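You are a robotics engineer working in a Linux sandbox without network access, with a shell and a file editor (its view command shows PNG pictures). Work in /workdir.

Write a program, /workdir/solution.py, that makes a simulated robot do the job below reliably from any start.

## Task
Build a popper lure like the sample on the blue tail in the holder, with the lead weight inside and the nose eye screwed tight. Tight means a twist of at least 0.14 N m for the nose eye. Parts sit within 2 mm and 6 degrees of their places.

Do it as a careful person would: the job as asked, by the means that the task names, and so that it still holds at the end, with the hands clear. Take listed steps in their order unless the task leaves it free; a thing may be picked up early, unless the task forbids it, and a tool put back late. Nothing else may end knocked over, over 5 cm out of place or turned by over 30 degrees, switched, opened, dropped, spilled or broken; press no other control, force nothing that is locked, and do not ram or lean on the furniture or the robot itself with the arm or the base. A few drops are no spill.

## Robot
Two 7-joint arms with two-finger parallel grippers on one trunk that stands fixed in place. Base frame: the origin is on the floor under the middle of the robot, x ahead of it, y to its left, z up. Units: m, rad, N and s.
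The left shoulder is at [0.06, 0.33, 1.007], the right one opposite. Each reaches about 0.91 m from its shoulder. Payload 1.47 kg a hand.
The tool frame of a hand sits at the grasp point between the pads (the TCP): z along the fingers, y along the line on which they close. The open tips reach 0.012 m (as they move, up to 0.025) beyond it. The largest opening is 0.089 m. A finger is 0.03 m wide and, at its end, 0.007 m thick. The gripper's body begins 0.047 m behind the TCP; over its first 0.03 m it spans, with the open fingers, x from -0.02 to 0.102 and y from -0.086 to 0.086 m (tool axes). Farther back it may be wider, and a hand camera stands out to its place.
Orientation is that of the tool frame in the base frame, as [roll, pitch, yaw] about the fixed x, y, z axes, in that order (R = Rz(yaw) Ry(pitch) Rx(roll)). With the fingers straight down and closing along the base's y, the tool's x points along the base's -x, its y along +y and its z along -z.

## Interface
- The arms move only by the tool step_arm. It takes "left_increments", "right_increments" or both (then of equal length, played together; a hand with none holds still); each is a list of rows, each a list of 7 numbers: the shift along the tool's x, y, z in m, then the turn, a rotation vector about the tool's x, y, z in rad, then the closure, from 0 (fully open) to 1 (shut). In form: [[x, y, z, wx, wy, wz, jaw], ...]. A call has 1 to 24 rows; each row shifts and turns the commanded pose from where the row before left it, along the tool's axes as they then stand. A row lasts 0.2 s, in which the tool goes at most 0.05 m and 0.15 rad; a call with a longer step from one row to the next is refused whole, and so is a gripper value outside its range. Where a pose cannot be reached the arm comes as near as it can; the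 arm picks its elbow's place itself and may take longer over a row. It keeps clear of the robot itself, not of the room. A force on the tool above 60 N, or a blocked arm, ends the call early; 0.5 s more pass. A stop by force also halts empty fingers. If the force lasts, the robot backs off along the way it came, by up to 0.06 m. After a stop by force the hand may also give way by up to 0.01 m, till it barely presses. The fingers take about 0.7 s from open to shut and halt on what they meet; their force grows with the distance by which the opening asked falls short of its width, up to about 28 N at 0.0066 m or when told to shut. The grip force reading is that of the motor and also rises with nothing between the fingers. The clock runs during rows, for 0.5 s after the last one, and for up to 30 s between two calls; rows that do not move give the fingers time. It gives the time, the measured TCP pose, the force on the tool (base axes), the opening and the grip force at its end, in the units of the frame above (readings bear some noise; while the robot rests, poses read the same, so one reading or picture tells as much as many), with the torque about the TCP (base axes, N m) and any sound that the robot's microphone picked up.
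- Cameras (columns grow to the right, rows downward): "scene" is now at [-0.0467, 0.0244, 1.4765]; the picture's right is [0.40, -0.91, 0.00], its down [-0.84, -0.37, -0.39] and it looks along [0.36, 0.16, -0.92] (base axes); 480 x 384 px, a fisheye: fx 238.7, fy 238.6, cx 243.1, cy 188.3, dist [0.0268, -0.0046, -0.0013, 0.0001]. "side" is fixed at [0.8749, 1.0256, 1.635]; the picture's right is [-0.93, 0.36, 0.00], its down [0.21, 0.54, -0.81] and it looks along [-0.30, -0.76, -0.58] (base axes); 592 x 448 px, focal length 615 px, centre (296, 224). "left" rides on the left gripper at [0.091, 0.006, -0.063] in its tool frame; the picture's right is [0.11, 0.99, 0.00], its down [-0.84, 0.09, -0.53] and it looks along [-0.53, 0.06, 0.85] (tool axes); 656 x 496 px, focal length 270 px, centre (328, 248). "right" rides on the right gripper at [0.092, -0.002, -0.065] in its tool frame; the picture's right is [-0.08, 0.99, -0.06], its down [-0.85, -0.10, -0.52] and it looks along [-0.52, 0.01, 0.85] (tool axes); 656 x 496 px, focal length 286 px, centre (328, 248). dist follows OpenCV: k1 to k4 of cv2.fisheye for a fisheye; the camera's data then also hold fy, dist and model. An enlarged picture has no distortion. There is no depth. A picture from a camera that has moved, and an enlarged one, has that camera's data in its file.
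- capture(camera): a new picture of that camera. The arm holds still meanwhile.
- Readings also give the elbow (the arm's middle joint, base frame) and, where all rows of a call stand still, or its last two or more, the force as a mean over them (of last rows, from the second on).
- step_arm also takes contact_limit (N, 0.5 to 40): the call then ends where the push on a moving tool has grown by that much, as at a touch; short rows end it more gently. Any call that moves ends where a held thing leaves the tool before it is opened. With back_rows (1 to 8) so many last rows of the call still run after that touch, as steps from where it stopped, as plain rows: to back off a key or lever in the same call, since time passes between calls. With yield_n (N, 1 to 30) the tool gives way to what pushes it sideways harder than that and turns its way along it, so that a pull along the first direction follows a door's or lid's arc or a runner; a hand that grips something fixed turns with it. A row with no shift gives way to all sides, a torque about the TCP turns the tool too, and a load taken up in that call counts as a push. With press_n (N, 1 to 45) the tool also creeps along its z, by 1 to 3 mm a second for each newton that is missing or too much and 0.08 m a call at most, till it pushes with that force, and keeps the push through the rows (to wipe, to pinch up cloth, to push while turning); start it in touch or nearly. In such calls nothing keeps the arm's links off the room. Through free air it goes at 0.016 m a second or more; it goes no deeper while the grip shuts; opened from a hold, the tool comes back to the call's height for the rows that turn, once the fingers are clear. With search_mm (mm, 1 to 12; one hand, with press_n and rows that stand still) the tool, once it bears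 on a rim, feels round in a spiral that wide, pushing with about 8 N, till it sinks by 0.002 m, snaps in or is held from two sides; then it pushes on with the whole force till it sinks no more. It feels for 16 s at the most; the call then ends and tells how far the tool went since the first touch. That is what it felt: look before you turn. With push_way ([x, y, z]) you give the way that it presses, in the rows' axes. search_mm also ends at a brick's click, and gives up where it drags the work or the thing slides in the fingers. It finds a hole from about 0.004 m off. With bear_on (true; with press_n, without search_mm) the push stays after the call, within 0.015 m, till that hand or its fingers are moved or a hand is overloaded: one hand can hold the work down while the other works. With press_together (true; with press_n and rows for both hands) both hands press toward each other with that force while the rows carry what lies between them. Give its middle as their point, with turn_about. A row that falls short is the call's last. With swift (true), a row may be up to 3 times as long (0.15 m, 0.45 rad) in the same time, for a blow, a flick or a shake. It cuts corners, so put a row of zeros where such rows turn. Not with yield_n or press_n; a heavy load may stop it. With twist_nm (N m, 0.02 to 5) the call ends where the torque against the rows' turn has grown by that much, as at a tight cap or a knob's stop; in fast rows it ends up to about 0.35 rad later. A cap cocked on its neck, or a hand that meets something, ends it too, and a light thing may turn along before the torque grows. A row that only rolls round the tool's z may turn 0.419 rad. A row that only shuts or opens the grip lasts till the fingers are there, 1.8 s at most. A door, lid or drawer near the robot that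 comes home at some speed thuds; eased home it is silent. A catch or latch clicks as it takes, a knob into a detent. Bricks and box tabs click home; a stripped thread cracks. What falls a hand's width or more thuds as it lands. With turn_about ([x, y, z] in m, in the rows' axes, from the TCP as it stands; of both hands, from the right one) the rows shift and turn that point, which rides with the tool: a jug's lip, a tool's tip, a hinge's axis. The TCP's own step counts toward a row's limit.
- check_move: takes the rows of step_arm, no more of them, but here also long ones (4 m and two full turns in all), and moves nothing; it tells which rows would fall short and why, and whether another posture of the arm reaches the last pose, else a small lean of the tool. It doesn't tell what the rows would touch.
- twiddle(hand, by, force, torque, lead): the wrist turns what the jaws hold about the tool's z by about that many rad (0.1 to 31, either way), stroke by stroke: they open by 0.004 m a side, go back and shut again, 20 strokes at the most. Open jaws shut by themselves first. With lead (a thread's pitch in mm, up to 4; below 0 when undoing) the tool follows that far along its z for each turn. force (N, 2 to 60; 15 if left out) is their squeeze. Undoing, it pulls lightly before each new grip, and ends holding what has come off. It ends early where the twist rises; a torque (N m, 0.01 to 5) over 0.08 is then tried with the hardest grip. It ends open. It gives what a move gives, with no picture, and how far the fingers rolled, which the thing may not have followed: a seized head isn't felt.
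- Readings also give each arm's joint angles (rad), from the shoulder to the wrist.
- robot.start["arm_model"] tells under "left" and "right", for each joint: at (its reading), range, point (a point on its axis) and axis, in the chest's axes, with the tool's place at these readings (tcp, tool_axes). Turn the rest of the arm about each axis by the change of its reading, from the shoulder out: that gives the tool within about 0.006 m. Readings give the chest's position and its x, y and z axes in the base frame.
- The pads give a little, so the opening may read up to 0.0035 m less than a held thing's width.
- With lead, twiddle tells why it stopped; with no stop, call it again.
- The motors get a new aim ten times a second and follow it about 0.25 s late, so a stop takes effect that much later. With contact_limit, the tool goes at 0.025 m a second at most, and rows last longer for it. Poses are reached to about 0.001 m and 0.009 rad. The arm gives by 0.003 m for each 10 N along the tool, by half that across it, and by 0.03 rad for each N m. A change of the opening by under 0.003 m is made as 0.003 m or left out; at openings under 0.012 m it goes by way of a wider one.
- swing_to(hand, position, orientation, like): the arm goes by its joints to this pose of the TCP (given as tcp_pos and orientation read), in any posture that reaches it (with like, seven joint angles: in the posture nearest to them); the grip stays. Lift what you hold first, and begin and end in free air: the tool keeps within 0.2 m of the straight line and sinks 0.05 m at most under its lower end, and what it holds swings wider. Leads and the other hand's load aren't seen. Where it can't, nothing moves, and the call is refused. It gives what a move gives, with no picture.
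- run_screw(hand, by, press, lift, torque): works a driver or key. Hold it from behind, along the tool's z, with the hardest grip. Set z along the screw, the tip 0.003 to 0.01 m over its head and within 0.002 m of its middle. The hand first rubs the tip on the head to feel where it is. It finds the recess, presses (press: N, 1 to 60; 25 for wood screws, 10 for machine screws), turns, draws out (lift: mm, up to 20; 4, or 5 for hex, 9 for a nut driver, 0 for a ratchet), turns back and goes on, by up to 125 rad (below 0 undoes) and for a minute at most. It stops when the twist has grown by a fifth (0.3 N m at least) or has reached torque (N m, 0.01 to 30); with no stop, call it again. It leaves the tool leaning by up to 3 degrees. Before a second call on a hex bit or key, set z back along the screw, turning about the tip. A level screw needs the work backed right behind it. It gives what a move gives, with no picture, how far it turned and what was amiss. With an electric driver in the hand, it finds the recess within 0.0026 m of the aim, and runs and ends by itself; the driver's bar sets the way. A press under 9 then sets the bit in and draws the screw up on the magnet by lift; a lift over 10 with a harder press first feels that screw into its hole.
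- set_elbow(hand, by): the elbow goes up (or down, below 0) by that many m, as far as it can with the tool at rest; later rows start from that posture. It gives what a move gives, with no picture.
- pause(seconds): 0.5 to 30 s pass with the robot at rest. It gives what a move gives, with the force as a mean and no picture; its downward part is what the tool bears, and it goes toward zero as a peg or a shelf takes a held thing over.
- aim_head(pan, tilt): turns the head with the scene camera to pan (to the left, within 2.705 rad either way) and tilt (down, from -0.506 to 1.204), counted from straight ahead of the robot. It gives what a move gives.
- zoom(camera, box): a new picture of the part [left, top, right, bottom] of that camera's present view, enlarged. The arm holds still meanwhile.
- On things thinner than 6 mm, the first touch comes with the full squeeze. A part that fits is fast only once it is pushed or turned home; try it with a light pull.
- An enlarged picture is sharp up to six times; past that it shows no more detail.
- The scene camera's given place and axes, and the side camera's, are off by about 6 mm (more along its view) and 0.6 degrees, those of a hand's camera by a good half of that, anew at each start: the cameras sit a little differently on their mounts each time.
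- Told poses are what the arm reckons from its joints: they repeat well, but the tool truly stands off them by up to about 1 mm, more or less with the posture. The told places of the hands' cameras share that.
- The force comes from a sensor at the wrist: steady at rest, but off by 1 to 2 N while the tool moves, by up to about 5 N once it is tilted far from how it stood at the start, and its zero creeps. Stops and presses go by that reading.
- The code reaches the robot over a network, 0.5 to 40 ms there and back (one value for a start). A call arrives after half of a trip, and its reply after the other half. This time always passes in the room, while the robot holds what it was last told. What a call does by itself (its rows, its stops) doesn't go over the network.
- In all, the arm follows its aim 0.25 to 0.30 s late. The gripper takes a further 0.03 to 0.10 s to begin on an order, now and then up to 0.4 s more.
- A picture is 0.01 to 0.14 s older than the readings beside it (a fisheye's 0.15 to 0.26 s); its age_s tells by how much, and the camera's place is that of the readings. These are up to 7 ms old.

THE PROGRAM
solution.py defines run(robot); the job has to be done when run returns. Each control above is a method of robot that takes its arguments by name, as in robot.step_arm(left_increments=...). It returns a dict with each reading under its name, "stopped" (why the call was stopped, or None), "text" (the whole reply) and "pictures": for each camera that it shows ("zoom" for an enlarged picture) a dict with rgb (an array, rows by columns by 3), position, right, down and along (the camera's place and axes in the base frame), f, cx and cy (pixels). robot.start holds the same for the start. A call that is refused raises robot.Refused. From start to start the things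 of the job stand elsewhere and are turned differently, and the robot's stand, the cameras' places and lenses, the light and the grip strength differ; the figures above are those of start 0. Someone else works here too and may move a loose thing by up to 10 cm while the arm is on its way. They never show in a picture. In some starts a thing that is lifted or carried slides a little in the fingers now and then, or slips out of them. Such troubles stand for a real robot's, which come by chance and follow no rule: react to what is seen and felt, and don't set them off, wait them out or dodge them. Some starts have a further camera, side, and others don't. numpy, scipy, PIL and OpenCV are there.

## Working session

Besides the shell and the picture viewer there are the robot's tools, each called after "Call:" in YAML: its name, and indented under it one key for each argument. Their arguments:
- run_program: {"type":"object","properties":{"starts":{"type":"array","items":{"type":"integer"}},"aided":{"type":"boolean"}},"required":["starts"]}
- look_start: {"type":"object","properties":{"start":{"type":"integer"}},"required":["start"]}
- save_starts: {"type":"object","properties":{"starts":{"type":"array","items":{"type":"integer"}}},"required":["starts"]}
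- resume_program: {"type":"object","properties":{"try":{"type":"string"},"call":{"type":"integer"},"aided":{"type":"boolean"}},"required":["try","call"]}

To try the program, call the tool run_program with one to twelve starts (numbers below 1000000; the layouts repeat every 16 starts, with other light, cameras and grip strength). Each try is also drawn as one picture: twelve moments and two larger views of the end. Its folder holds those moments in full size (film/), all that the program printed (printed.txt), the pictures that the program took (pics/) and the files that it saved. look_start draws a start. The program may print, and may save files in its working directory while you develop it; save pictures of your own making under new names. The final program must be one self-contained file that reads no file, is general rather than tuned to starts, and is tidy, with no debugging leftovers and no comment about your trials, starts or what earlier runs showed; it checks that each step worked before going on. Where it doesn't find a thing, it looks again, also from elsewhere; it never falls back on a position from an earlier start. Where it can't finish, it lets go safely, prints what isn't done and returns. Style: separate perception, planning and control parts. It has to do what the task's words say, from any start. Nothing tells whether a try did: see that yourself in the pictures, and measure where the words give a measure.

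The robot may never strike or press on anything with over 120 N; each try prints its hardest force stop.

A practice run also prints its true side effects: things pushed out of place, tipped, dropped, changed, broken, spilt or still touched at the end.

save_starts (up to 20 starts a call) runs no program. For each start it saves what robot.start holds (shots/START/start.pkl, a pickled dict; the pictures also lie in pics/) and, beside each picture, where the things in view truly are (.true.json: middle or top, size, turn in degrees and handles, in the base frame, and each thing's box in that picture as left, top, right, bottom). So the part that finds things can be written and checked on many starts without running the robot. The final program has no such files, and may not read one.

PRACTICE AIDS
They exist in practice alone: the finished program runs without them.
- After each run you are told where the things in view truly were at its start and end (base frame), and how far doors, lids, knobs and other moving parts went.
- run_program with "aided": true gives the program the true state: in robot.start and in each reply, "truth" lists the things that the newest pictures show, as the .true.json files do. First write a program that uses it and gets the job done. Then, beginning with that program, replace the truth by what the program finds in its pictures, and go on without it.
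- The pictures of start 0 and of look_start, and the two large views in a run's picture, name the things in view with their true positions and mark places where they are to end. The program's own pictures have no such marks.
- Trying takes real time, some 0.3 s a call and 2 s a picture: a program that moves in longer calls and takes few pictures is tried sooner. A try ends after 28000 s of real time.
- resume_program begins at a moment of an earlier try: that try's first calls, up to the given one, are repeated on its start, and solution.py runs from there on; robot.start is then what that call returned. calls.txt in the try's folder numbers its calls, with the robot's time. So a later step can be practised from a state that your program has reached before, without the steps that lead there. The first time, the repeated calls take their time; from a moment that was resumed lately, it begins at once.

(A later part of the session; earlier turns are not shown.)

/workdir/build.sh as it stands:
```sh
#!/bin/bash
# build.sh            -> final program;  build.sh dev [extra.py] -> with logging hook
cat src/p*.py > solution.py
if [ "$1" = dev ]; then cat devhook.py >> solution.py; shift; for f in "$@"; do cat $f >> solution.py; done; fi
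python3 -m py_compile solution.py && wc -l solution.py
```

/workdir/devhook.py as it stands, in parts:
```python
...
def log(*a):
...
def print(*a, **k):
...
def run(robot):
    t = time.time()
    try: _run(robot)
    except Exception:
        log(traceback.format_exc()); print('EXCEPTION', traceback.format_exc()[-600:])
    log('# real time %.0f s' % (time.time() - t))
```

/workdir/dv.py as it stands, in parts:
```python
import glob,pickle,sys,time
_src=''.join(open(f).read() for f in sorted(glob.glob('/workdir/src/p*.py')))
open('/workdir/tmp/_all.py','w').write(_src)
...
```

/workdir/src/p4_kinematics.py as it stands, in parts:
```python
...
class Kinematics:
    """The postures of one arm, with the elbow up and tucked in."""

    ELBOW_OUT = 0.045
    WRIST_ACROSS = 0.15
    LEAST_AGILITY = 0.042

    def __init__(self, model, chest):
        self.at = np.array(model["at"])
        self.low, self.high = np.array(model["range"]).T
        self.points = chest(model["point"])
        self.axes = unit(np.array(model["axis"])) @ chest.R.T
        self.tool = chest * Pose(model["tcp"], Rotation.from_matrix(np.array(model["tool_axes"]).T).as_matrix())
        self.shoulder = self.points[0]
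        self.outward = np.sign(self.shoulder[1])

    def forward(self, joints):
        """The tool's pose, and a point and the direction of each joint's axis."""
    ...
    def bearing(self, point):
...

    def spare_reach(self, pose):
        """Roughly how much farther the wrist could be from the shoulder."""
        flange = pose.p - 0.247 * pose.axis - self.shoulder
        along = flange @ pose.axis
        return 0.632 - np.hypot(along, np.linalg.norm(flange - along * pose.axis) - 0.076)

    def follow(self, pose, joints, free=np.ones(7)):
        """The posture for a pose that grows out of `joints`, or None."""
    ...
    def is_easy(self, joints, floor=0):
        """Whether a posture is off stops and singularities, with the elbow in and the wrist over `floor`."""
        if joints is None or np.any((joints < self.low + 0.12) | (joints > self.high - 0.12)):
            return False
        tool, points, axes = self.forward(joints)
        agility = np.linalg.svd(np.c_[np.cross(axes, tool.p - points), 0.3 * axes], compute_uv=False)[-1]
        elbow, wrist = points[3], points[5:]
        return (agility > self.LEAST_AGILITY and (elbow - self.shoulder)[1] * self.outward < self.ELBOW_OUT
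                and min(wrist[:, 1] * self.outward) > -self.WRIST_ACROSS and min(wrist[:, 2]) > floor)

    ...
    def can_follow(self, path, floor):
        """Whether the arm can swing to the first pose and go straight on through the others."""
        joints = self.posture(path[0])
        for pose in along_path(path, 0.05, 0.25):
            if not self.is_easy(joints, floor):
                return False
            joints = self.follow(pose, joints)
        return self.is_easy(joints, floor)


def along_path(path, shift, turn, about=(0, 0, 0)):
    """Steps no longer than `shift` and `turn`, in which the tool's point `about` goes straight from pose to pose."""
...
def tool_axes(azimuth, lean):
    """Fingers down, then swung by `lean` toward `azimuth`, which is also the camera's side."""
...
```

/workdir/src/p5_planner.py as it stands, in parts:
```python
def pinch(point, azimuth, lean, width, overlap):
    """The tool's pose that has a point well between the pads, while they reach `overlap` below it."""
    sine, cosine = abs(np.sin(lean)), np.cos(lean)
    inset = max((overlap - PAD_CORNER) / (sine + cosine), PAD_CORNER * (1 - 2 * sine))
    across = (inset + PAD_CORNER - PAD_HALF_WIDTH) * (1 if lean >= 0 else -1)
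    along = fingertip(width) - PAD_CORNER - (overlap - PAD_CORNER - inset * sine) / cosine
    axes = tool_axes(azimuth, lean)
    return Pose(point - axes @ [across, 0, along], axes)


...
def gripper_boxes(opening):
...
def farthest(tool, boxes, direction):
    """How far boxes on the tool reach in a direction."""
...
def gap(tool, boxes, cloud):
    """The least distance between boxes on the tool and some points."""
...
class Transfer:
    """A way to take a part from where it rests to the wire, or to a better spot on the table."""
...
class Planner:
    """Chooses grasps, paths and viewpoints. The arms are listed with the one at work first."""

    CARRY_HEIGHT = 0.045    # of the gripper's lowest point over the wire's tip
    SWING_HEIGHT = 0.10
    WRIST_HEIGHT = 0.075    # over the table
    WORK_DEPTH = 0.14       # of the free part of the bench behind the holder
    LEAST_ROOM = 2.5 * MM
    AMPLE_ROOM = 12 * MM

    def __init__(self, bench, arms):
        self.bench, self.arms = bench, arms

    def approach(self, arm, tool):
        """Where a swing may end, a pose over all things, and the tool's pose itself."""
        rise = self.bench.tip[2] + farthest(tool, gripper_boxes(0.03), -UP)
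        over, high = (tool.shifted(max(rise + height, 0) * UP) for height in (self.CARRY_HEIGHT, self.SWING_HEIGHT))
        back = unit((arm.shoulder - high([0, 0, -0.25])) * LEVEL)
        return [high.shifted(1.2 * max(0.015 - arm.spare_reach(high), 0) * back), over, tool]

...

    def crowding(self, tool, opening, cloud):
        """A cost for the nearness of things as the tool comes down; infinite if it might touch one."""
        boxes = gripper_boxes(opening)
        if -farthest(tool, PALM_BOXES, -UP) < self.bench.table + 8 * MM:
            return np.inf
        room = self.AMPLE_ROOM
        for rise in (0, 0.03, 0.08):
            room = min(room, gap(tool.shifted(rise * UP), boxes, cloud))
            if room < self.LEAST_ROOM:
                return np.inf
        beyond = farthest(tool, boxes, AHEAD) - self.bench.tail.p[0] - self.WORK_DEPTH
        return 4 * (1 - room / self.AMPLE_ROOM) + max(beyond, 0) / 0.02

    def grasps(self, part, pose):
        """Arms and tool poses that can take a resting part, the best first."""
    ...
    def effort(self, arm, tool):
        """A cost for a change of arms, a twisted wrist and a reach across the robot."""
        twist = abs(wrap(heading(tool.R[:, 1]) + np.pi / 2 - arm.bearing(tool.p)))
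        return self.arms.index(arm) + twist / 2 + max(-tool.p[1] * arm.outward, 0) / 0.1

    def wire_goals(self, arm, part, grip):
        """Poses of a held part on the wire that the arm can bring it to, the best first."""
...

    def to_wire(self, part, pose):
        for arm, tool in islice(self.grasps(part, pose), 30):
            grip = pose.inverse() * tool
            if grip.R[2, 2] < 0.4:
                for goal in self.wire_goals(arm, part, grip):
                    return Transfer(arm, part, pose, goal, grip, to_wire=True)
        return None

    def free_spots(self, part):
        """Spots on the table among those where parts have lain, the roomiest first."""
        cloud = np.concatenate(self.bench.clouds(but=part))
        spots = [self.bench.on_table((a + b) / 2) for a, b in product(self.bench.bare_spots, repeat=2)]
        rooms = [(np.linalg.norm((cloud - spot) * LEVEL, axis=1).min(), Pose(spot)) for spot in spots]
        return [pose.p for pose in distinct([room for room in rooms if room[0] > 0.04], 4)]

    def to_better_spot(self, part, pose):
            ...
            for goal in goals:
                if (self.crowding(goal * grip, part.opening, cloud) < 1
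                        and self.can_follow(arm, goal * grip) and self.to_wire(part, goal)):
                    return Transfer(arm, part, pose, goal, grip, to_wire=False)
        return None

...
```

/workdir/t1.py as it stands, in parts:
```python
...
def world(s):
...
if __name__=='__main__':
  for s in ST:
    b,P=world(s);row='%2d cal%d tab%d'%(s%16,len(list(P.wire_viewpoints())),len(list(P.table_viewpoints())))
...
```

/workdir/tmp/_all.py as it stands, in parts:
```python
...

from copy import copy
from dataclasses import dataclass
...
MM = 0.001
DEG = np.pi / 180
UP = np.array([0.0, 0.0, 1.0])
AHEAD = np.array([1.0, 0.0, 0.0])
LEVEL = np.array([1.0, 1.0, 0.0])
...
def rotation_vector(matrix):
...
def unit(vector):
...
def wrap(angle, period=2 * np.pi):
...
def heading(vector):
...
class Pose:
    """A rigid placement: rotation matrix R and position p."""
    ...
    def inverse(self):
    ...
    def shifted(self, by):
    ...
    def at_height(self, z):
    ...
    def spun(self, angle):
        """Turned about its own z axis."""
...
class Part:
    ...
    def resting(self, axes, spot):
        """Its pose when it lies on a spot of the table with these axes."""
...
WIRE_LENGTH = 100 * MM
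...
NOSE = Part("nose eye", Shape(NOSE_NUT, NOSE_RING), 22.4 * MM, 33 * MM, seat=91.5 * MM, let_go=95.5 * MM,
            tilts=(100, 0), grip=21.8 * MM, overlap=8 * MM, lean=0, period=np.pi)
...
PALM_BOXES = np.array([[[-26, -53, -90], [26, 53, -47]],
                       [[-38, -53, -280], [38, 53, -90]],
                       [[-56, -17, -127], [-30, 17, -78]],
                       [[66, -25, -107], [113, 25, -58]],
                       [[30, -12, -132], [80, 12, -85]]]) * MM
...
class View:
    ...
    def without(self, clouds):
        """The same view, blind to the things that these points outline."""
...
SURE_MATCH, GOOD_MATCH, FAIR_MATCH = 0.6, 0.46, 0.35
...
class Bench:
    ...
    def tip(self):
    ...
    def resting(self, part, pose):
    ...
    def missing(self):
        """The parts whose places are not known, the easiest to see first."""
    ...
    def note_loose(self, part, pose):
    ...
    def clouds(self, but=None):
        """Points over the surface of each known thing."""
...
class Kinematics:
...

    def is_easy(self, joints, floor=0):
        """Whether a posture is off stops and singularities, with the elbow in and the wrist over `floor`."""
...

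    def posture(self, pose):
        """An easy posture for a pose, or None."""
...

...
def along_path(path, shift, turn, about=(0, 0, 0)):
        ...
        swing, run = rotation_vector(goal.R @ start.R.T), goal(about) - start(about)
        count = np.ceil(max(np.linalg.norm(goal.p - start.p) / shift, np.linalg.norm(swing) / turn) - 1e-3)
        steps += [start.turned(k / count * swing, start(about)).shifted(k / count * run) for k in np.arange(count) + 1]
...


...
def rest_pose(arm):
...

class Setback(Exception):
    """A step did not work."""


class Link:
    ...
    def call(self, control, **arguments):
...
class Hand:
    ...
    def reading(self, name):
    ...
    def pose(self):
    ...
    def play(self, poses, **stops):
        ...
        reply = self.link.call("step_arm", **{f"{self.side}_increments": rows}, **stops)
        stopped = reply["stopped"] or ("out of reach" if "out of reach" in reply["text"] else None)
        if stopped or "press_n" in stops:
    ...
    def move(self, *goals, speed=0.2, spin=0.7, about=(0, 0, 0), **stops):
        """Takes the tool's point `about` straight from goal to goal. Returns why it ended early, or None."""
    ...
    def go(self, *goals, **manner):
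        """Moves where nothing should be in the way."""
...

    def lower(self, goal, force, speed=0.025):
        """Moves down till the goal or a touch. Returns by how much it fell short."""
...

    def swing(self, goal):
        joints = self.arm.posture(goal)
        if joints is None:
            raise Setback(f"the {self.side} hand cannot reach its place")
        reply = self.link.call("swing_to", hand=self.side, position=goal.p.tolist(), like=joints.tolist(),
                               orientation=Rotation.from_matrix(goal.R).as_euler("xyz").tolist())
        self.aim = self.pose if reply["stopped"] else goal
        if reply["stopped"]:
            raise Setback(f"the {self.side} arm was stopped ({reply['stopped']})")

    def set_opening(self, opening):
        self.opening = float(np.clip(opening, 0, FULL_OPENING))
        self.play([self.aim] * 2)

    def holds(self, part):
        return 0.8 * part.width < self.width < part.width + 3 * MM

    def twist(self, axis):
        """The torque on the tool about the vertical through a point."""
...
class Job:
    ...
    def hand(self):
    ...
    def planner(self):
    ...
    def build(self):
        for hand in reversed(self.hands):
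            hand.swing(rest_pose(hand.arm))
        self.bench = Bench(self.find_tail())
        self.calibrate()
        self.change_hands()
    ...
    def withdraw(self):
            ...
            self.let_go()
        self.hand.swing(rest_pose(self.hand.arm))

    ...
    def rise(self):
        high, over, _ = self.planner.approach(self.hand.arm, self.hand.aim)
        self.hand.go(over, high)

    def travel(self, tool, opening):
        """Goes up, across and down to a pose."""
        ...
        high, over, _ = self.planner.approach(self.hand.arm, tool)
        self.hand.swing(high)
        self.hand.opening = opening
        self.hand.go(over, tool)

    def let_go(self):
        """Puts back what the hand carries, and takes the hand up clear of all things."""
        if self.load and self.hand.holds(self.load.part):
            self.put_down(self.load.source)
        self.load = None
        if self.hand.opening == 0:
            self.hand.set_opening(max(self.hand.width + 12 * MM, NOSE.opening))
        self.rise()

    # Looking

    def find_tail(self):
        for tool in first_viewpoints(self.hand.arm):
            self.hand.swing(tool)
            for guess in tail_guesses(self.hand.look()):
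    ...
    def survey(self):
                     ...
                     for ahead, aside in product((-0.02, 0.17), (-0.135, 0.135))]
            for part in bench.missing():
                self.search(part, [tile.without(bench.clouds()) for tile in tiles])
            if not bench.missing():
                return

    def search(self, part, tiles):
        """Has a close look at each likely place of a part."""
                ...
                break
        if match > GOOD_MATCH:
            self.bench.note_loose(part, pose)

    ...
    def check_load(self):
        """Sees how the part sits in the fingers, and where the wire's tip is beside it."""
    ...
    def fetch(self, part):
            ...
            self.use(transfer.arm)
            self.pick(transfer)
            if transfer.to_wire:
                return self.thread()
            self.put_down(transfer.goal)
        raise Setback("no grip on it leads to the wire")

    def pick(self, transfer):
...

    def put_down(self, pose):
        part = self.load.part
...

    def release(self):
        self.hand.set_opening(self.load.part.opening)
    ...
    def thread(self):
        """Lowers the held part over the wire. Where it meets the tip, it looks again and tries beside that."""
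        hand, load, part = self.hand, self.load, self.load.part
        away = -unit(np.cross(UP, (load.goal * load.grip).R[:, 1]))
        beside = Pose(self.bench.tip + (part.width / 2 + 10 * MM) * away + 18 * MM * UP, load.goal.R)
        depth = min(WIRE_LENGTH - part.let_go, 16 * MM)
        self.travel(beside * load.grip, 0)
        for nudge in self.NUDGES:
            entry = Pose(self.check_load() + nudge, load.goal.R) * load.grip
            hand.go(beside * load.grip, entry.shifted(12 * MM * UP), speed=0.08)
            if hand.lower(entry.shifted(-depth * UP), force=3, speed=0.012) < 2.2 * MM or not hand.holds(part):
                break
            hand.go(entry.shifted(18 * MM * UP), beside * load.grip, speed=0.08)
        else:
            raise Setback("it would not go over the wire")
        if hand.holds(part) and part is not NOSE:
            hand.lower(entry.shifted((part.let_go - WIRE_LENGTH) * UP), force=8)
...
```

```bash
cd /workdir
cp -r src tmp/src_v1 && python3 - <<'E'
import re
def sub(f, a, b):
    s=open(f).read(); assert s.count(a)==1, (f,a,s.count(a)); open(f,'w').write(s.replace(a,b))
k='src/p4_kinematics.py'
sub(k,'''    LEAST_AGILITY = 0.042
''','''    LEAST_AGILITY = 0.042
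    LEAST_WRIST_BEND = 0.33
''')
sub(k,'''    def spare_reach(self''','''    def twist(self, tool):
        """The tool's turn about the vertical, from where its camera is on the side away from the shoulder."""
        return wrap(azimuth_of(tool) - self.bearing(tool.p))

    def sweep(self, start, goal, step):
        """Poses that lead to a goal, with the wrist turning the way round that its joints allow."""
        ends = [np.r_[tool.p, self.bearing(tool.p) + self.twist(tool), lean_of(tool)] for tool in (start, goal)]
        change = ends[1] - ends[0]
        count = int(max(np.linalg.norm(change[:3]), 0.3 * np.linalg.norm(change[3:])) / step) + 2
        return [Pose(x[:3], tool_axes(*x[3:])) for x in np.linspace(*ends, count)[1:-1]] + [goal]

    def spare_reach(self''')
sub(k,'''        return (agility > self.LEAST_AGILITY and (elbow - self.shoulder)[1] * self.outward < self.ELBOW_OUT
''','''        return (agility > self.LEAST_AGILITY and joints[5] > self.LEAST_WRIST_BEND
                and (elbow - self.shoulder)[1] * self.outward < self.ELBOW_OUT
''')
sub(k,'(joints < self.low + 0.12) | (joints > self.high - 0.12)','(joints < self.low + 0.2) | (joints > self.high - 0.2)')
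sub(k,'"""Whether the arm can swing to the first pose and go straight on through the others."""','"""Whether the arm can take up the first pose and go straight on through the others."""')
sub(k,'''def pinch(''','''def azimuth_of(tool):
    return heading(tool.R[:, 1]) + np.pi / 2


def lean_of(tool):
    return np.arctan2(tool.R[2, 0], -tool.R[2, 2])


def pinch(''')
p='src/p5_planner.py'
sub(p,'''    CARRY_HEIGHT = 0.045    # of the gripper's lowest point over the wire's tip
    SWING_HEIGHT = 0.10
    WRIST_HEIGHT = 0.075    # over the table
''','''    CLEAR_HEIGHT = 0.045    # of the gripper's lowest point over the wire's tip
    TRAVEL_HEIGHT = 0.07
    TRAVEL_LEAN = 35 * DEG
    WRIST_HEIGHT = 0.075    # over the table
''')
sub(p,'''    AMPLE_ROOM = 12 * MM
''','''    AMPLE_ROOM = 12 * MM
    CARRY_ROOM = 15 * MM
''')
s=open(p).read()
a=s.index('    def approach(');b=s.index('    def crowding(')
s=s[:a]+'''    def raised(self, tool, height):
        return tool.shifted(max(self.bench.tip[2] + height + farthest(tool, gripper_boxes(0.03), -UP), 0) * UP)

    def approach(self, arm, tool):
        """The way down to a pose: from one fit for travel, by one straight over it."""
        over = self.raised(tool, self.CLEAR_HEIGHT)
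        axes = tool_axes(azimuth_of(tool), np.clip(lean_of(tool), -self.TRAVEL_LEAN, self.TRAVEL_LEAN))
        high = self.raised(Pose(over.p, axes), self.TRAVEL_HEIGHT)
        back = unit((arm.shoulder - high([0, 0, -0.25])) * LEVEL)
        return [high.shifted(1.2 * max(0.015 - arm.spare_reach(high), 0) * back), over, tool]

    def can_follow(self, arm, *tools):
        """Whether the arm can come down to the first pose, go through the others and rise again."""
        path = self.approach(arm, tools[0]) + list(tools[1:-1])
        path += self.approach(arm, tools[-1])[::-1] if len(tools) > 1 else []
        return min(map(arm.spare_reach, path)) > 0 and arm.can_follow(path, self.bench.table + self.WRIST_HEIGHT)

    def stand_off(self, transfer):
        """The tool's pose to which a part is carried: beside the wire's tip, or just over its spot."""
        tool = transfer.goal * transfer.grip
        if not transfer.to_wire:
            return tool.shifted(self.CARRY_ROOM * UP)
        aside = (transfer.part.width / 2 + 10 * MM) * unit(np.cross(tool.R[:, 1], UP))
        return tool.shifted(self.bench.tip + aside + 18 * MM * UP - transfer.goal.p)

    def carry(self, transfer):
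        """The tool's way from the grasp to the stand-off, no higher than the things between them call for."""
        held = transfer.grip.inverse()(transfer.part.shape.cloud)
        boxes = np.r_[gripper_boxes(transfer.part.width), [[held.min(0), held.max(0)]]]
        cloud = np.concatenate(self.bench.clouds(but=transfer.part))

        def is_clear(tool):
            return -farthest(tool, boxes, -UP) > self.bench.tip[2] + self.CARRY_ROOM or (
                -farthest(tool, PALM_BOXES, -UP) > self.bench.table + self.WRIST_HEIGHT
                and self.overreach(tool, boxes) == 0 and gap(tool, boxes, cloud) > self.CARRY_ROOM)

        path, goal = [transfer.source * transfer.grip], self.stand_off(transfer)
        height = path[0].p[2] + self.CARRY_ROOM
        for tool in transfer.arm.sweep(path[0], goal.at_height(path[0].p[2]), 0.025):
            while not is_clear(tool.at_height(height)):
                height += 10 * MM
            path += [path[-1].at_height(height), tool.at_height(height)]
        return path + [goal]

    def can_carry(self, transfer):
        tool = transfer.goal * transfer.grip
        return self.can_follow(transfer.arm, tool) and self.can_follow(transfer.arm, *self.carry(transfer), tool)

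    def overreach(self, tool, boxes):
        """How far boxes on the tool reach in among the things at the back of the bench."""
        return max(farthest(tool, boxes, AHEAD) - self.bench.tail.p[0] - self.WORK_DEPTH, 0)

'''+s[b:]
open(p,'w').write(s)
sub(p,'''        beyond = farthest(tool, boxes, AHEAD) - self.bench.tail.p[0] - self.WORK_DEPTH
        return 4 * (1 - room / self.AMPLE_ROOM) + max(beyond, 0) / 0.02
''','''        return 4 * (1 - room / self.AMPLE_ROOM) + self.overreach(tool, boxes) / 0.02
''')
sub(p,'''        twist = abs(wrap(heading(tool.R[:, 1]) + np.pi / 2 - arm.bearing(tool.p)))
        return self.arms.index(arm) + twist / 2 + max''','''        return self.arms.index(arm) + abs(arm.twist(tool)) / 2 + max''')
s=open(p).read()
a=s.index('    def wire_goals(');b=s.index('    def free_spots(')
s=s[:a]+'''    def to_wire(self, part, pose):
        """A transfer that takes a resting part to the wire in one go, or None."""
        cloud = np.concatenate(self.bench.clouds(but=part))
        goals = [self.bench.tail.shifted(part.let_go * UP).spun(angle) for angle in np.arange(0, 360, 15) * DEG]
        for arm, tool in islice(self.grasps(part, pose), 30):
            grip = pose.inverse() * tool
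            for goal in sorted(goals, key=lambda goal: self.effort(arm, goal * grip)) if grip.R[2, 2] < 0.4 else ():
                transfer = Transfer(arm, part, pose, goal, grip, to_wire=True)
                if self.crowding(goal * grip, part.width + MM, cloud) < np.inf and self.can_carry(transfer):
                    return transfer
        return None

'''+s[b:]
open(p,'w').write(s)
sub(p,'''                if (self.crowding(goal * grip, part.opening, cloud) < 1
                        and self.can_follow(arm, goal * grip) and self.to_wire(part, goal)):
                    return Transfer(arm, part, pose, goal, grip, to_wire=False)
''','''                transfer = Transfer(arm, part, pose, goal, grip, to_wire=False)
                if (self.crowding(goal * grip, part.opening, cloud) < 1
                        and self.can_carry(transfer) and self.to_wire(part, goal)):
                    return transfer
''')
E
cat > tmp/k1.py <<'E'
import sys;sys.path.insert(0,'/workdir')
from t1 import *
b,P=world(3)
R=P.arms[1]
j=np.array([0.447,0.271,0.014,1.318,-0.003,1.55,1.321])
path=[R.forward(j)[0],Pose([.602,.0495,1.1645],tool_axes(33.2*DEG,100*DEG)),Pose([.58,.035,1.04],tool_axes(33.2*DEG,100*DEG))]
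for q in along_path(path,.04,.14):
    j=R.follow(q,j);t,pts,ax=R.forward(j);print(j,np.linalg.svd(np.c_[np.cross(ax, t.p - pts), 0.3 * ax], compute_uv=False)[-1].round(3))
E
export OMP_NUM_THREADS=1; python3 tmp/k1.py; timeout 550 python3 t1.py
```

```text
[ 0.48  0.2   0.02  1.43 -0.07  1.42  1.3 ] 0.09
[ 0.5   0.14  0.03  1.53 -0.14  1.28  1.29] 0.096
[ 0.52  0.08  0.04  1.64 -0.22  1.15  1.29] 0.103
[ 0.54  0.03  0.05  1.73 -0.3   1.01  1.3 ] 0.108
[ 0.55 -0.01  0.06  1.82 -0.4   0.87  1.32] 0.113
[ 0.55 -0.05  0.06  1.9  -0.52  0.74  1.36] 0.11
[ 0.54 -0.07  0.07  1.97 -0.66  0.61  1.42] 0.095
[ 0.53 -0.08  0.07  2.01 -0.85  0.49  1.53] 0.08
[ 0.5  -0.08  0.08  2.04 -1.09  0.38  1.68] 0.067
[ 0.47 -0.06  0.09  2.03 -1.41  0.31  1.91] 0.058
[ 0.46 -0.04  0.1   2.   -1.77  0.28  2.19] 0.054
[ 0.47 -0.02  0.11  1.97 -2.14  0.29  2.47] 0.056
[ 0.48 -0.01  0.12  1.97 -2.46  0.35  2.72] 0.063
[ 0.49  0.01  0.13  1.98 -2.71  0.45  2.89] 0.074
[ 0.5   0.03  0.13  2.01 -2.91  0.56  3.01] 0.086
[ 0.49  0.06  0.13  2.03 -3.08  0.69  3.08] 0.1
[ 0.49  0.07  0.13  2.1  -3.08  0.78  3.08] 0.109
[ 0.49  0.09  0.13  2.17 -3.09  0.87  3.09] 0.117
[ 0.5   0.13  0.13  2.23 -3.09  0.96  3.09] 0.125
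[ 0.5   0.17  0.13  2.28 -3.09  1.06  3.09] 0.133
 0 cal7 tab4 | L 36/38> -25/38 r56 1s | L 18/25>  4/25 r22 1s | L -6/10>  4/10 r43 0s | L -3/25>  4/25 r38 1s | RELAYL -35/50> 38/50 r 6 | L 51/0> 19/100 r96 1s side 21/72 str L 45/36
 1 cal7 tab4 | L -33/38> 25/38 r 6 2s | L -27/25> -4/25 r47 1s | L -34/50> -34/50 r19 0s | L 18/25> -4/25 r39 1s | R -35/0> 31/100 r69 0s side -35/72 str R 45/36
 2 cal7 tab4 | L 34/38> -28/38 r30 1s | R 28/25>  5/25 r13 1s | L 14/25>  1/25 r18 1s | R -22/25>  5/25 r37 1s | R-156/0> 21/100 r34 0s side -30/72 str R 45/36
 3 cal8 tab4 | L -33/38> -34/38 r33 1s | L 29/25> -4/25 r17 1s | L -14/10> -4/10 r 4 0s | L -36/25> -4/25 r102 1s | R -76/0> 28/100 r72 0s side -40/72 str R 45/36
 4 cal7 tab3 | L 33/38> -27/38 r50 1s | R 90/38> -28/38 r 9 0s | R  4/0>  1/0 r10 0s | R 34/25>  1/25 r56 1s | L 126/0> -28/100 r83 0s side 41/72 str L 45/36
 5 cal7 tab4 | L 44/38> -29/38 r34 1s | L -37/25>  1/25 r23 1s | L -25/0>  0/0 r14 0s | L 35/25>  1/25 r50 1s | RELAYL 18/25> 58/25 r15 | L 57/0> -30/100 r54 1s side 29/72 str L 45/30
 6 cal8 tab4 | L -31/38> 29/38 r22 1s | L -27/25>  0/25 r28 1s | L -35/10>  0/10 r41 1s | L -19/25>  0/25 r51 1s | RELAYL -32/38> -48/38 r20 | L 131/0> 30/100 r102 2s side 30/72 str L 45/36
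 7 cal7 tab4 | L 46/38> -35/38 r20 1s | L -4/25> -5/25 r28 1s | L 40/10> -5/10 r29 0s | L 25/25> -5/25 r32 1s | L 144/0> -21/100 r32 0s side 28/72 str L 45/36
 8 cal8 tab4 | L -34/38> -36/38 r77 1s | L 74/38> 23/38 r10 1s | L -3/10> -6/10 r33 1s | L -21/25> -6/25 r14 1s | RELAYL 53/38> 53/38 r14 | L-126/0> -21/100 r94 1s side 26/72 str L 45/36
 9 cal7 tab4 | L -33/38> 35/38 r 3 2s | L -21/25>  5/25 r43 1s | L 57/50> 35/50 r 9 0s | L -36/25>  5/25 r45 1s | L 19/0> 21/100 r82 0s side 19/72 str L 45/30
10 cal8 tab3 | R 33/38> -37/38 r50 1s | R -4/25> -7/25 r57 2s | R 31/25> -7/25 r28 1s | R 23/38> -22/38 r26 1s | RELAYR 44/50> 57/50 r 4 | L 117/0> -29/100 r117 1s side 39/72 str L 45/42
11 cal7 tab4 | L -39/38> -24/38 r24 1s | L  5/25>  5/25 r14 1s | L 27/25>  5/25 r36 1s | L  5/25>  5/25 r56 1s | RELAYR -59/50> -50/50 r19 | R -49/0> 27/100 r38 1s side -34/72 str R 45/36
12 cal7 tab4 | R 45/38> 31/38 r11 1s | L -56/25> -1/25 r19 1s | L -3/10> -1/10 r60 1s | L -27/25> -1/25 r25 1s | RELAYR 86/25> 11/25 r 5 | L-108/0> 29/100 r54 2s side 31/72 str L 45/36
13 cal7 tab4 | R 41/50> 32/50 r10 1s | R -1/25>  2/25 r20 1s | L -39/25> -5/25 r15 1s | L 19/25> -5/25 r47 1s | RELAYR 68/25> -10/25 r30 | L-132/0> -20/100 r35 2s side 28/72 str L 45/36
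14 cal7 tab4 | RELAYL-121/0>-128/0 r 6 | L -39/38> -37/38 r32 3s | L 35/25> -7/25 r38 1s | L -33/10> -7/10 r13 1s | L -29/25> -7/25 r21 1s | L -28/0> -23/100 r61 0s side 30/72 str L 45/36
15 cal7 tab4 | L 31/38> 25/38 r38 1s | L -75/50> -34/50 r12 0s | R 49/50> 31/50 r12 0s | L -4/25> -4/25 r29 1s | RELAYL -96/38> -99/38 r 5 | L 79/0> -19/100 r49 1s side 24/72 str L 45/36Traceback (most recent call last):
  File "<stdin>", line 27, in <module>
  File "<stdin>", line 3, in sub
AssertionError: ('src/p4_kinematics.py', 'def pinch(', 0)
```

```bash
cd /workdir && cat > tmp/ed.py <<'E'
def sub(f, a, b):
    s=open(f).read(); assert s.count(a)==1, (f,a,s.count(a)); open(f,'w').write(s.replace(a,b))
def between(f, a, b, new):
    s=open(f).read(); i=s.index(a); j=s.index(b,i) if b else len(s); open(f,'w').write(s[:i]+new+s[j:])
G,SH,V,SC,K,P,C,J=['/workdir/src/'+n+'.py' for n in 'p0_geometry p1_shapes p2_vision p3_scene p4_kinematics p5_planner p6_control p7_job'.split()]
E
PYTHONPATH=tmp python3 - <<'E'
from ed import *
p=P
sub(K,'LEAST_WRIST_BEND = 0.33','LEAST_WRIST_BEND = 0.3')
sub(p,'''def pinch(''','''def azimuth_of(tool):
    return heading(tool.R[:, 1]) + np.pi / 2


def lean_of(tool):
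    return np.arctan2(tool.R[2, 0], -tool.R[2, 2])


def pinch(''')
sub(p,'''    CARRY_HEIGHT = 0.045    # of the gripper's lowest point over the wire's tip
    SWING_HEIGHT = 0.10
    WRIST_HEIGHT = 0.075    # over the table
''','''    CLEAR_HEIGHT = 0.045    # of the gripper's lowest point over the wire's tip
    TRAVEL_HEIGHT = 0.07
    TRAVEL_LEAN = 35 * DEG
    WRIST_HEIGHT = 0.075    # over the table
''')
sub(p,'''    AMPLE_ROOM = 12 * MM
''','''    AMPLE_ROOM = 12 * MM
    CARRY_ROOM = 15 * MM
''')
between(p,'    def approach(','    def crowding(','''    def raised(self, tool, height):
        return tool.shifted(max(self.bench.tip[2] + height + farthest(tool, gripper_boxes(0.03), -UP), 0) * UP)

    def approach(self, arm, tool):
        """The way down to a pose: from one fit for travel, by one straight over it."""
        over = self.raised(tool, self.CLEAR_HEIGHT)
        axes = tool_axes(azimuth_of(tool), np.clip(lean_of(tool), -self.TRAVEL_LEAN, self.TRAVEL_LEAN))
        high = self.raised(Pose(over.p, axes), self.TRAVEL_HEIGHT)
        back = unit((arm.shoulder - high([0, 0, -0.25])) * LEVEL)
        return [high.shifted(1.2 * max(0.015 - arm.spare_reach(high), 0) * back), over, tool]

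    def can_follow(self, arm, *tools):
        """Whether the arm can come down to the first pose, go through the others and rise again."""
        path = self.approach(arm, tools[0]) + list(tools[1:-1])
        path += self.approach(arm, tools[-1])[::-1] if len(tools) > 1 else []
        return min(map(arm.spare_reach, path)) > 0 and arm.can_follow(path, self.bench.table + self.WRIST_HEIGHT)

    def stand_off(self, transfer):
        """The tool's pose to which a part is carried: beside the wire's tip, or just over its spot."""
        tool = transfer.goal * transfer.grip
        if not transfer.to_wire:
            return tool.shifted(self.CARRY_ROOM * UP)
        aside = (transfer.part.width / 2 + 10 * MM) * unit(np.cross(tool.R[:, 1], UP))
        return tool.shifted(self.bench.tip + aside + 18 * MM * UP - transfer.goal.p)

    def carry(self, transfer):
        """The tool's way from the grasp to the stand-off, no higher than the things between them call for."""
        held = transfer.grip.inverse()(transfer.part.shape.cloud)
        boxes = np.r_[gripper_boxes(transfer.part.width), [[held.min(0), held.max(0)]]]
        cloud = np.concatenate(self.bench.clouds(but=transfer.part))

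        def is_clear(tool):
            return -farthest(tool, boxes, -UP) > self.bench.tip[2] + self.CARRY_ROOM or (
                -farthest(tool, PALM_BOXES, -UP) > self.bench.table + self.WRIST_HEIGHT
                and self.overreach(tool, boxes) == 0 and gap(tool, boxes, cloud) > self.CARRY_ROOM)

        path, goal = [transfer.source * transfer.grip], self.stand_off(transfer)
        height = path[0].p[2] + self.CARRY_ROOM
        for tool in transfer.arm.sweep(path[0], goal.at_height(path[0].p[2]), 0.025):
            while not is_clear(tool.at_height(height)):
                height += 10 * MM
            path += [path[-1].at_height(height), tool.at_height(height)]
        return path + [goal]

    def can_carry(self, transfer):
        tool = transfer.goal * transfer.grip
        return self.can_follow(transfer.arm, tool) and self.can_follow(transfer.arm, *self.carry(transfer), tool)

    def overreach(self, tool, boxes):
        """How far boxes on the tool reach in among the things at the back of the bench."""
        return max(farthest(tool, boxes, AHEAD) - self.bench.tail.p[0] - self.WORK_DEPTH, 0)

''')
sub(p,'''        beyond = farthest(tool, boxes, AHEAD) - self.bench.tail.p[0] - self.WORK_DEPTH
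        return 4 * (1 - room / self.AMPLE_ROOM) + max(beyond, 0) / 0.02
''','''        return 4 * (1 - room / self.AMPLE_ROOM) + self.overreach(tool, boxes) / 0.02
''')
sub(p,'''        twist = abs(wrap(heading(tool.R[:, 1]) + np.pi / 2 - arm.bearing(tool.p)))
        return self.arms.index(arm) + twist / 2 + max''','''        return self.arms.index(arm) + abs(arm.twist(tool)) / 2 + max''')
between(p,'    def wire_goals(','    def free_spots(','''    def to_wire(self, part, pose):
        """A transfer that takes a resting part to the wire in one go, or None."""
        cloud = np.concatenate(self.bench.clouds(but=part))
        goals = [self.bench.tail.shifted(part.let_go * UP).spun(angle) for angle in np.arange(0, 360, 15) * DEG]
        for arm, tool in islice(self.grasps(part, pose), 30):
            grip = pose.inverse() * tool
            for goal in sorted(goals, key=lambda goal: self.effort(arm, goal * grip)) if grip.R[2, 2] < 0.4 else ():
                transfer = Transfer(arm, part, pose, goal, grip, to_wire=True)
                if self.crowding(goal * grip, part.width + MM, cloud) < np.inf and self.can_carry(transfer):
                    return transfer
        return None

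''')
sub(p,'''                if (self.crowding(goal * grip, part.opening, cloud) < 1
                        and self.can_follow(arm, goal * grip) and self.to_wire(part, goal)):
                    return Transfer(arm, part, pose, goal, grip, to_wire=False)
''','''                transfer = Transfer(arm, part, pose, goal, grip, to_wire=False)
                if (self.crowding(goal * grip, part.opening, cloud) < 1
                        and self.can_carry(transfer) and self.to_wire(part, goal)):
                    return transfer
''')
E
sed -i 's/for s in ST:/for s in (map(int,sys.argv[1:]) if sys.argv[1:] else ST):/' t1.py
export OMP_NUM_THREADS=1; nproc; echo 0 1 2 3 4 5 22 7 8 57 26 11 12 13 14 31 | xargs -n2 -P4 timeout 550 python3 t1.py | sort -n
```

```text
1
 0 cal8 tab4 | L 36/38> 34/38 r56 3s | L  3/25>  4/25 r22 2s | L -6/10>  4/10 r43 1s | L -3/25>  4/25 r38 2s | RELAYL -35/50>-100/50 r 6 | L -84/0> -26/100 r63 12s side 21/72 str L 45/36
 1 cal7 tab4 | L -33/38> -34/38 r 6 3s | L -27/25> -4/25 r47 2s | L -34/38> -19/38 r15 1s | L -11/25> -4/25 r34 2s | R -35/0> -45/100 r69 2s side -35/72 str R 45/36
 2 cal8 tab4 | L 34/38> 31/38 r30 3s | R 28/25>  5/25 r13 2s | L 14/25>  1/25 r18 2s | R -22/25>  5/25 r37 2s | L -90/0> -29/100 r34 4s side 34/72 str L 45/36
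 3 cal8 tab4 | L -33/38> -34/38 r33 2s | L 29/25> -4/25 r17 2s | L -14/10> -4/10 r 4 1s | L 23/25> 10/25 r90 2s | R -76/0> -33/100 r72 2s side -40/72 str R 45/36
 4 cal7 tab3 | L 33/38> 32/38 r50 3s | R 90/38> -28/38 r 9 1s | R  4/0>  1/0 r10 1s | R 34/25>  1/25 r56 2s | L 126/0> 33/100 r83 2s side 41/72 str L 45/36
 5 cal8 tab4 | L 29/38> 31/38 r21 2s | L -37/25>  1/25 r23 2s | L -25/0>  0/0 r14 1s | L 35/25>  1/25 r50 2s | RELAYL 18/25> 58/25 r15 | L 57/0> 32/100 r54 3s side 29/72 str L 45/36
 6 cal8 tab4 | L 28/38> 29/38 r14 2s | L -27/25>  0/25 r28 2s | L -35/10>  0/10 r41 1s | L -19/25>  0/25 r51 2s | RELAYL -32/38> -48/38 r20 | L 131/0> 30/100 r102 4s side 30/72 str L 45/36
 7 cal7 tab4 | L 46/38> 39/38 r20 2s | L -4/25> -5/25 r28 2s | L 40/10> -5/10 r29 1s | L -20/25> -5/25 r57 2s | L 144/0> 40/100 r32 2s side 28/72 str L 45/36
 8 cal8 tab4 | L -34/38> -36/38 r77 3s | L 74/38> 23/38 r10 2s | L -3/10> -6/10 r33 1s | L -21/25> -6/25 r14 2s | RELAYL 53/38> -68/38 r14 | L 111/0> 24/100 r135 18s side 26/72 str L 45/36
 9 cal7 tab4 | L -33/38> -24/38 r 3 2s | L -21/25>  5/25 r43 1s | L 57/50> 35/50 r 9 0s | L -21/25>  5/25 r39 1s | L 19/0> 82/100 r82 1s side 43/72 str L 45/30
10 cal8 tab3 | R 33/38> 23/38 r50 2s | R -4/25> -7/25 r57 4s | R 31/25> -7/25 r28 2s | R 23/38>  7/38 r26 3s | RELAYR 44/50> 57/50 r 4 | L 117/0> 31/100 r117 4s side 39/72 str L 45/42
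11 cal7 tab4 | L -39/38> -24/38 r24 2s | L  5/25>  5/25 r14 2s | L -17/25>  5/25 r54 2s | L  5/25>  5/25 r56 2s | RELAYR -59/50> -50/50 r19 | R -49/0> -49/100 r38 3s side -34/72 str R 45/36
12 cal8 tab4 | R 45/38> 31/38 r11 2s | L -56/25> -1/25 r19 1s | L -3/10> -1/10 r60 1s | L 17/25> -1/25 r24 2s | RELAYR 86/25> 11/25 r 5 | L-108/0> -32/100 r54 4s side 31/72 str L 45/36
13 cal8 tab4 | R 41/50> 32/50 r10 1s | R -1/25>  2/25 r20 2s | L -39/25> -5/25 r15 2s | L  4/25> -5/25 r44 2s | RELAYR 68/25> -10/25 r30 | L-132/0> -36/100 r35 4s side 28/72 str L 45/36
14 cal8 tab4 | RELAYL-121/0>-128/0 r 6 | L -39/38> -37/38 r32 6s | L 35/25> -7/25 r38 2s | L -33/10> -7/10 r13 1s | L -29/25> -7/25 r21 1s | RELAYL -28/0> 29/0 r61 | L 29/0> 38/100 r108 10s side 30/72 str L 45/36
15 cal8 tab4 | L -28/38> -34/38 r43 1s | L -75/50> -34/50 r12 0s | R 49/50> 31/50 r12 0s | L -4/25> -4/25 r29 1s | RELAYL -96/38> -99/38 r 5 | L 79/0> 26/100 r49 1s side 24/72 str L 45/36
```

```bash
cd /workdir && cat mock.py && PYTHONPATH=tmp python3 - <<'E'
from ed import *
between(K,'    def is_easy(','    def posture(','''    def is_easy(self, joints, floor=lambda points: 0):
        """Whether a posture is off stops and singularities, with the elbow in and the forearm over the `floor`."""
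        if joints is None or np.any((joints < self.low + 0.2) | (joints > self.high - 0.2)):
            return False
        tool, points, axes = self.forward(joints)
        agility = np.linalg.svd(np.c_[np.cross(axes, tool.p - points), 0.3 * axes], compute_uv=False)[-1]
        elbow, wrist = points[3], points[5:]
        forearm = np.r_[np.linspace(elbow, wrist[0], 8), wrist[1:]]
        return (agility > self.LEAST_AGILITY and joints[5] > self.LEAST_WRIST_BEND
                and (elbow - self.shoulder)[1] * self.outward < self.ELBOW_OUT
                and min(wrist[:, 1] * self.outward) > -self.WRIST_ACROSS and np.all(forearm[:, 2] > floor(forearm)))

''')
sub(P,'''        return min(map(arm.spare_reach, path)) > 0 and arm.can_follow(path, self.bench.table + self.WRIST_HEIGHT)
''','''        return min(map(arm.spare_reach, path)) > 0 and arm.can_follow(path, self.forearm_floor)

    def forearm_floor(self, points):
        over_wire = np.linalg.norm((points - self.bench.tip) * LEVEL, axis=1) < self.WRIST_HEIGHT
        return np.where(over_wire, self.bench.tip[2], self.bench.table) + self.WRIST_HEIGHT
''')
sub(P,'WRIST_HEIGHT = 0.075    # over the table','WRIST_HEIGHT = 0.075    # over what is under it')
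between(C,'    def swing(','    def set_opening(','''    def swing(self, goal):
        """Takes up the planned posture for a pose, unless the arm has it already."""
        joints = self.arm.posture(goal)
        if joints is None or np.abs(joints - self.reading("joint angles")).max() < 0.2:
            return
        with suppress(Setback):
            reply = self.link.call("swing_to", hand=self.side, position=goal.p.tolist(), like=joints.tolist(),
                                   orientation=Rotation.from_matrix(goal.R).as_euler("xyz").tolist())
            self.aim = self.pose if reply["stopped"] else goal

    def cross(self, goal):
        """Goes to a pose through free air, and there tucks the elbow in again."""
        self.move(*self.arm.sweep(self.aim, goal, 0.04))
        self.swing(goal)
        self.go(goal)

''')
sub(G,'from copy import copy','from contextlib import suppress\nfrom copy import copy')
sub(J,'''            hand.swing(rest_pose(hand.arm))
''','''            hand.swing(rest_pose(hand.arm))
            hand.cross(rest_pose(hand.arm))
''')
sub(J,'''        self.hand.swing(rest_pose(self.hand.arm))''','''        self.hand.cross(rest_pose(self.hand.arm))''')
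sub(J,'''            self.hand.swing(tool)''','''            self.hand.cross(tool)''')
sub(J,'''        self.hand.go(over, high)
''','''        self.hand.go(over)
        self.hand.move(high)
''')
sub(J,'''        self.hand.swing(high)
''','''        self.hand.cross(high)
''')
between(J,'    def let_go(','    # Looking','''    def let_go(self):
        """Puts back what the hand carries, and takes the hand up clear of all things."""
        if self.load and self.hand.holds(self.load.part):
            self.load.goal, self.load.to_wire = self.load.source, False
            with suppress(Setback):
                self.travel(self.planner.stand_off(self.load), 0)
                self.put_down()
        self.load = None
        if self.hand.opening == 0:
            self.hand.set_opening(max(self.hand.width + 12 * MM, NOSE.opening))
        self.rise()

''')
sub(J,'''            self.pick(transfer)
            if transfer.to_wire:
                return self.thread()
            self.put_down(transfer.goal)
''','''            self.pick(transfer)
            self.hand.go(*self.planner.carry(transfer)[1:])
            if transfer.to_wire:
                return self.thread()
            self.put_down()
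''')
between(J,'    def put_down(','    def release(','''    def put_down(self):
        part = self.load.part
        pose = self.bench.resting(part, self.load.goal)
        self.hand.lower(pose * self.load.grip, force=4)
        self.release()
        self.bench.note_loose(part, pose)

''')
between(J,'''        away = -unit(np.cross(UP, (load''','''        else:
            raise Setback("it would not go over''','''        depth = min(WIRE_LENGTH - part.let_go, 16 * MM)
        for nudge in self.NUDGES:
            entry = Pose(self.check_load() + nudge, load.goal.R) * load.grip
            beside = self.planner.stand_off(load)
            hand.go(beside, entry.shifted(12 * MM * UP), speed=0.08)
            if hand.lower(entry.shifted(-depth * UP), force=3, speed=0.012) < 2.2 * MM or not hand.holds(part):
                break
            hand.go(entry.shifted(18 * MM * UP), beside, speed=0.08)
''')
sub(J,'''            for part in bench.missing():
                self.search(part, [tile.without(bench.clouds()) for tile in tiles])
''','''            for least_match in (SURE_MATCH, GOOD_MATCH):
                for part in bench.missing():
                    self.search(part, [tile.without(bench.clouds()) for tile in tiles], least_match)
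''')
sub(J,'def search(self, part, tiles):','def search(self, part, tiles, least_match):')
sub(J,'''        if match > GOOD_MATCH:
''','''        if match > least_match:
''')
E
```

```text
from t1 import *
import t1,dv
G=dv.__dict__
class Fake:
    class Refused(Exception):pass
    def __init__(s,n):
        s.start=pickle.load(open(f'shots/{n}/start.pkl','rb'));s.r=dict(s.start);s.b,_=world(n);s.P=dict(s.b.loose);s.held=None;s.t=0;s.n=0;s.turn=0
        s.pose={h:Pose(s.r[h+'_tcp_pos'],Rotation.from_euler('xyz',s.r[h+'_orientation']).as_matrix()) for h in('left','right')}
    def reply(s,**k):
        s.n+=1
        for h,p in s.pose.items(): s.r[h+'_tcp_pos']=p.p;s.r[h+'_orientation']=Rotation.from_matrix(p.R).as_euler('xyz');s.r[h+'_ft_torque']=[0,0,max(0,s.turn/DEG-2200)*.004*bool(s.held)]
        return {**s.r,'stopped':None,'text':'',**k}
    def set(s,h,p):
        s.pose[h]=p
        if s.held:
            q=p*s.held[1]
            if s.held[0] is NOSE and stands(q) and q.p[2]<s.b.tip[2]: s.turn-=wrap(q.yaw-s.P[NOSE].yaw);q=q.at_height(s.b.tip[2]-.0045-min(s.turn/6.28*.0007,.004))
            s.P[s.held[0]]=q
    def swing_to(s,hand,position,orientation,like): s.t+=3;s.set(hand,Pose(position,Rotation.from_euler('xyz',orientation).as_matrix()));return s.reply()
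    def pause(s,seconds):s.t+=seconds;return s.reply()
    def step_arm(s,**k):
        h='left' if 'left_increments' in k else 'right';rows=k[h+'_increments'];assert 0<len(rows)<=24;s.t+=.5;f=3 if k.get('swift') else 1
        for r in rows:
            assert np.linalg.norm(r[:3])<=.05*f and np.linalg.norm(r[3:6])<=.15*f,r
            s.t+=.2;s.set(h,s.pose[h]*Pose(r[:3],rotation(r[3:6])));w=.089*(1-r[6])
            if r[6]==1 and not s.held:
                p=min(s.P,key=lambda p:np.linalg.norm(s.P[p](p.grip*UP)-s.pose[h]([0,0,.016])));s.held=p,s.pose[h].inverse()*s.P[p];s.t+=1
            if r[6]<1 and s.held:
                p=s.held[0];s.held=None;s.t+=1
                if np.linalg.norm((s.P[p].p-s.b.tip)[:2])<.005 and p is not NOSE:s.P[p]=s.P[p].at_height(s.b.place(p).p[2])
            s.r[h+'_gripper_width']=s.held[0].width if s.held else w
            if 'twist_nm' in k and s.turn/DEG>2240:return s.reply(stopped='twist')
        return s.reply()
    def capture(s,camera):return s.reply(pictures=s.start['pictures'])
    def zoom(s,camera,box):return s.reply(pictures={'zoom':s.start['pictures'][camera]})
for n in map(int,sys.argv[1:]):
    F=Fake(n)
    G.update(tail_guesses=lambda v:[F.b.tail],confirm_tail=lambda v,g:Pose(g.p),sight_wire=lambda *a:1,solve_mount=lambda *a:(Pose(),F.b.tip),holder_yaw=lambda s:F.b.tail.yaw,find_sample=lambda *a:F.b.sample,
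      part_guesses=lambda v,p,*a:[F.P[p]],find_tip=lambda v,t:(1,t),**{k:(lambda v,p,*a:(1,F.P[p])) for k in('identify','find_resting','find_held','find_threaded')})
    t=time.time();run(F);print(n,F.n,'calls',F.t,'s; cpu',time.time()-t,F.turn/DEG,[round(wrap(F.P[p].yaw-F.b.tail.yaw)/DEG,1) for p in(COLLAR,HEAD)])
```

```bash
cd /workdir && PYTHONPATH=tmp python3 - <<'E'
from ed import *
between(C,'    def go(','    def lower(','''    def check_arrival(self, goal, stopped):
        miss = goal.inverse() * self.pose
        if np.linalg.norm(miss.p) > 5 * MM or np.linalg.norm(rotation_vector(miss.R)) > 5 * DEG:
            raise Setback(f"the {self.side} hand did not get to its place ({stopped})")

    def go(self, *goals, **manner):
        """Moves where nothing should be in the way."""
        self.check_arrival(goals[-1], self.move(*goals, **manner))

''')
sub(C,'''        self.move(*self.arm.sweep(self.aim, goal, 0.04))
        self.swing(goal)
        self.go(goal)
''','''        stopped = self.move(*self.arm.sweep(self.aim, goal, 0.04))
        if stopped in (None, OUT_OF_REACH):
            self.swing(goal)
        self.check_arrival(goal, stopped)
''')
sub(C,'("out of reach" if "out of reach" in reply["text"] else None)','(OUT_OF_REACH if OUT_OF_REACH in reply["text"] else None)')
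sub(C,'''class Setback(''','''OUT_OF_REACH = "out of reach"


class Setback(''')
sub(K,'/ turn) - 1e-3)','/ turn) - 0.01)')
sub('devhook.py','''    log('# real time''','''    robot.aim_head(pan=0.0, tilt=0.75)
    log('# real time''')
E
export OMP_NUM_THREADS=1; timeout 500 python3 mock.py 0 3 14 && ./build.sh dev
```

```text
The lure is built and its nose eye is tight.
0 413 calls 645.7000000000047 s; cpu 8.358161211013794 2254.2609762567035 [np.float64(1.5), np.float64(1.5)]
The lure is built and its nose eye is tight.
3 386 calls 605.1999999999994 s; cpu 4.356357097625732 2251.290466669981 [np.float64(0.0), np.float64(1.5)]
The lure is built and its nose eye is tight.
14 410 calls 655.0000000000061 s; cpu 11.379719495773315 2262.5813329159996 [np.float64(1.5), np.float64(-178.5)]
1594 solution.py
```

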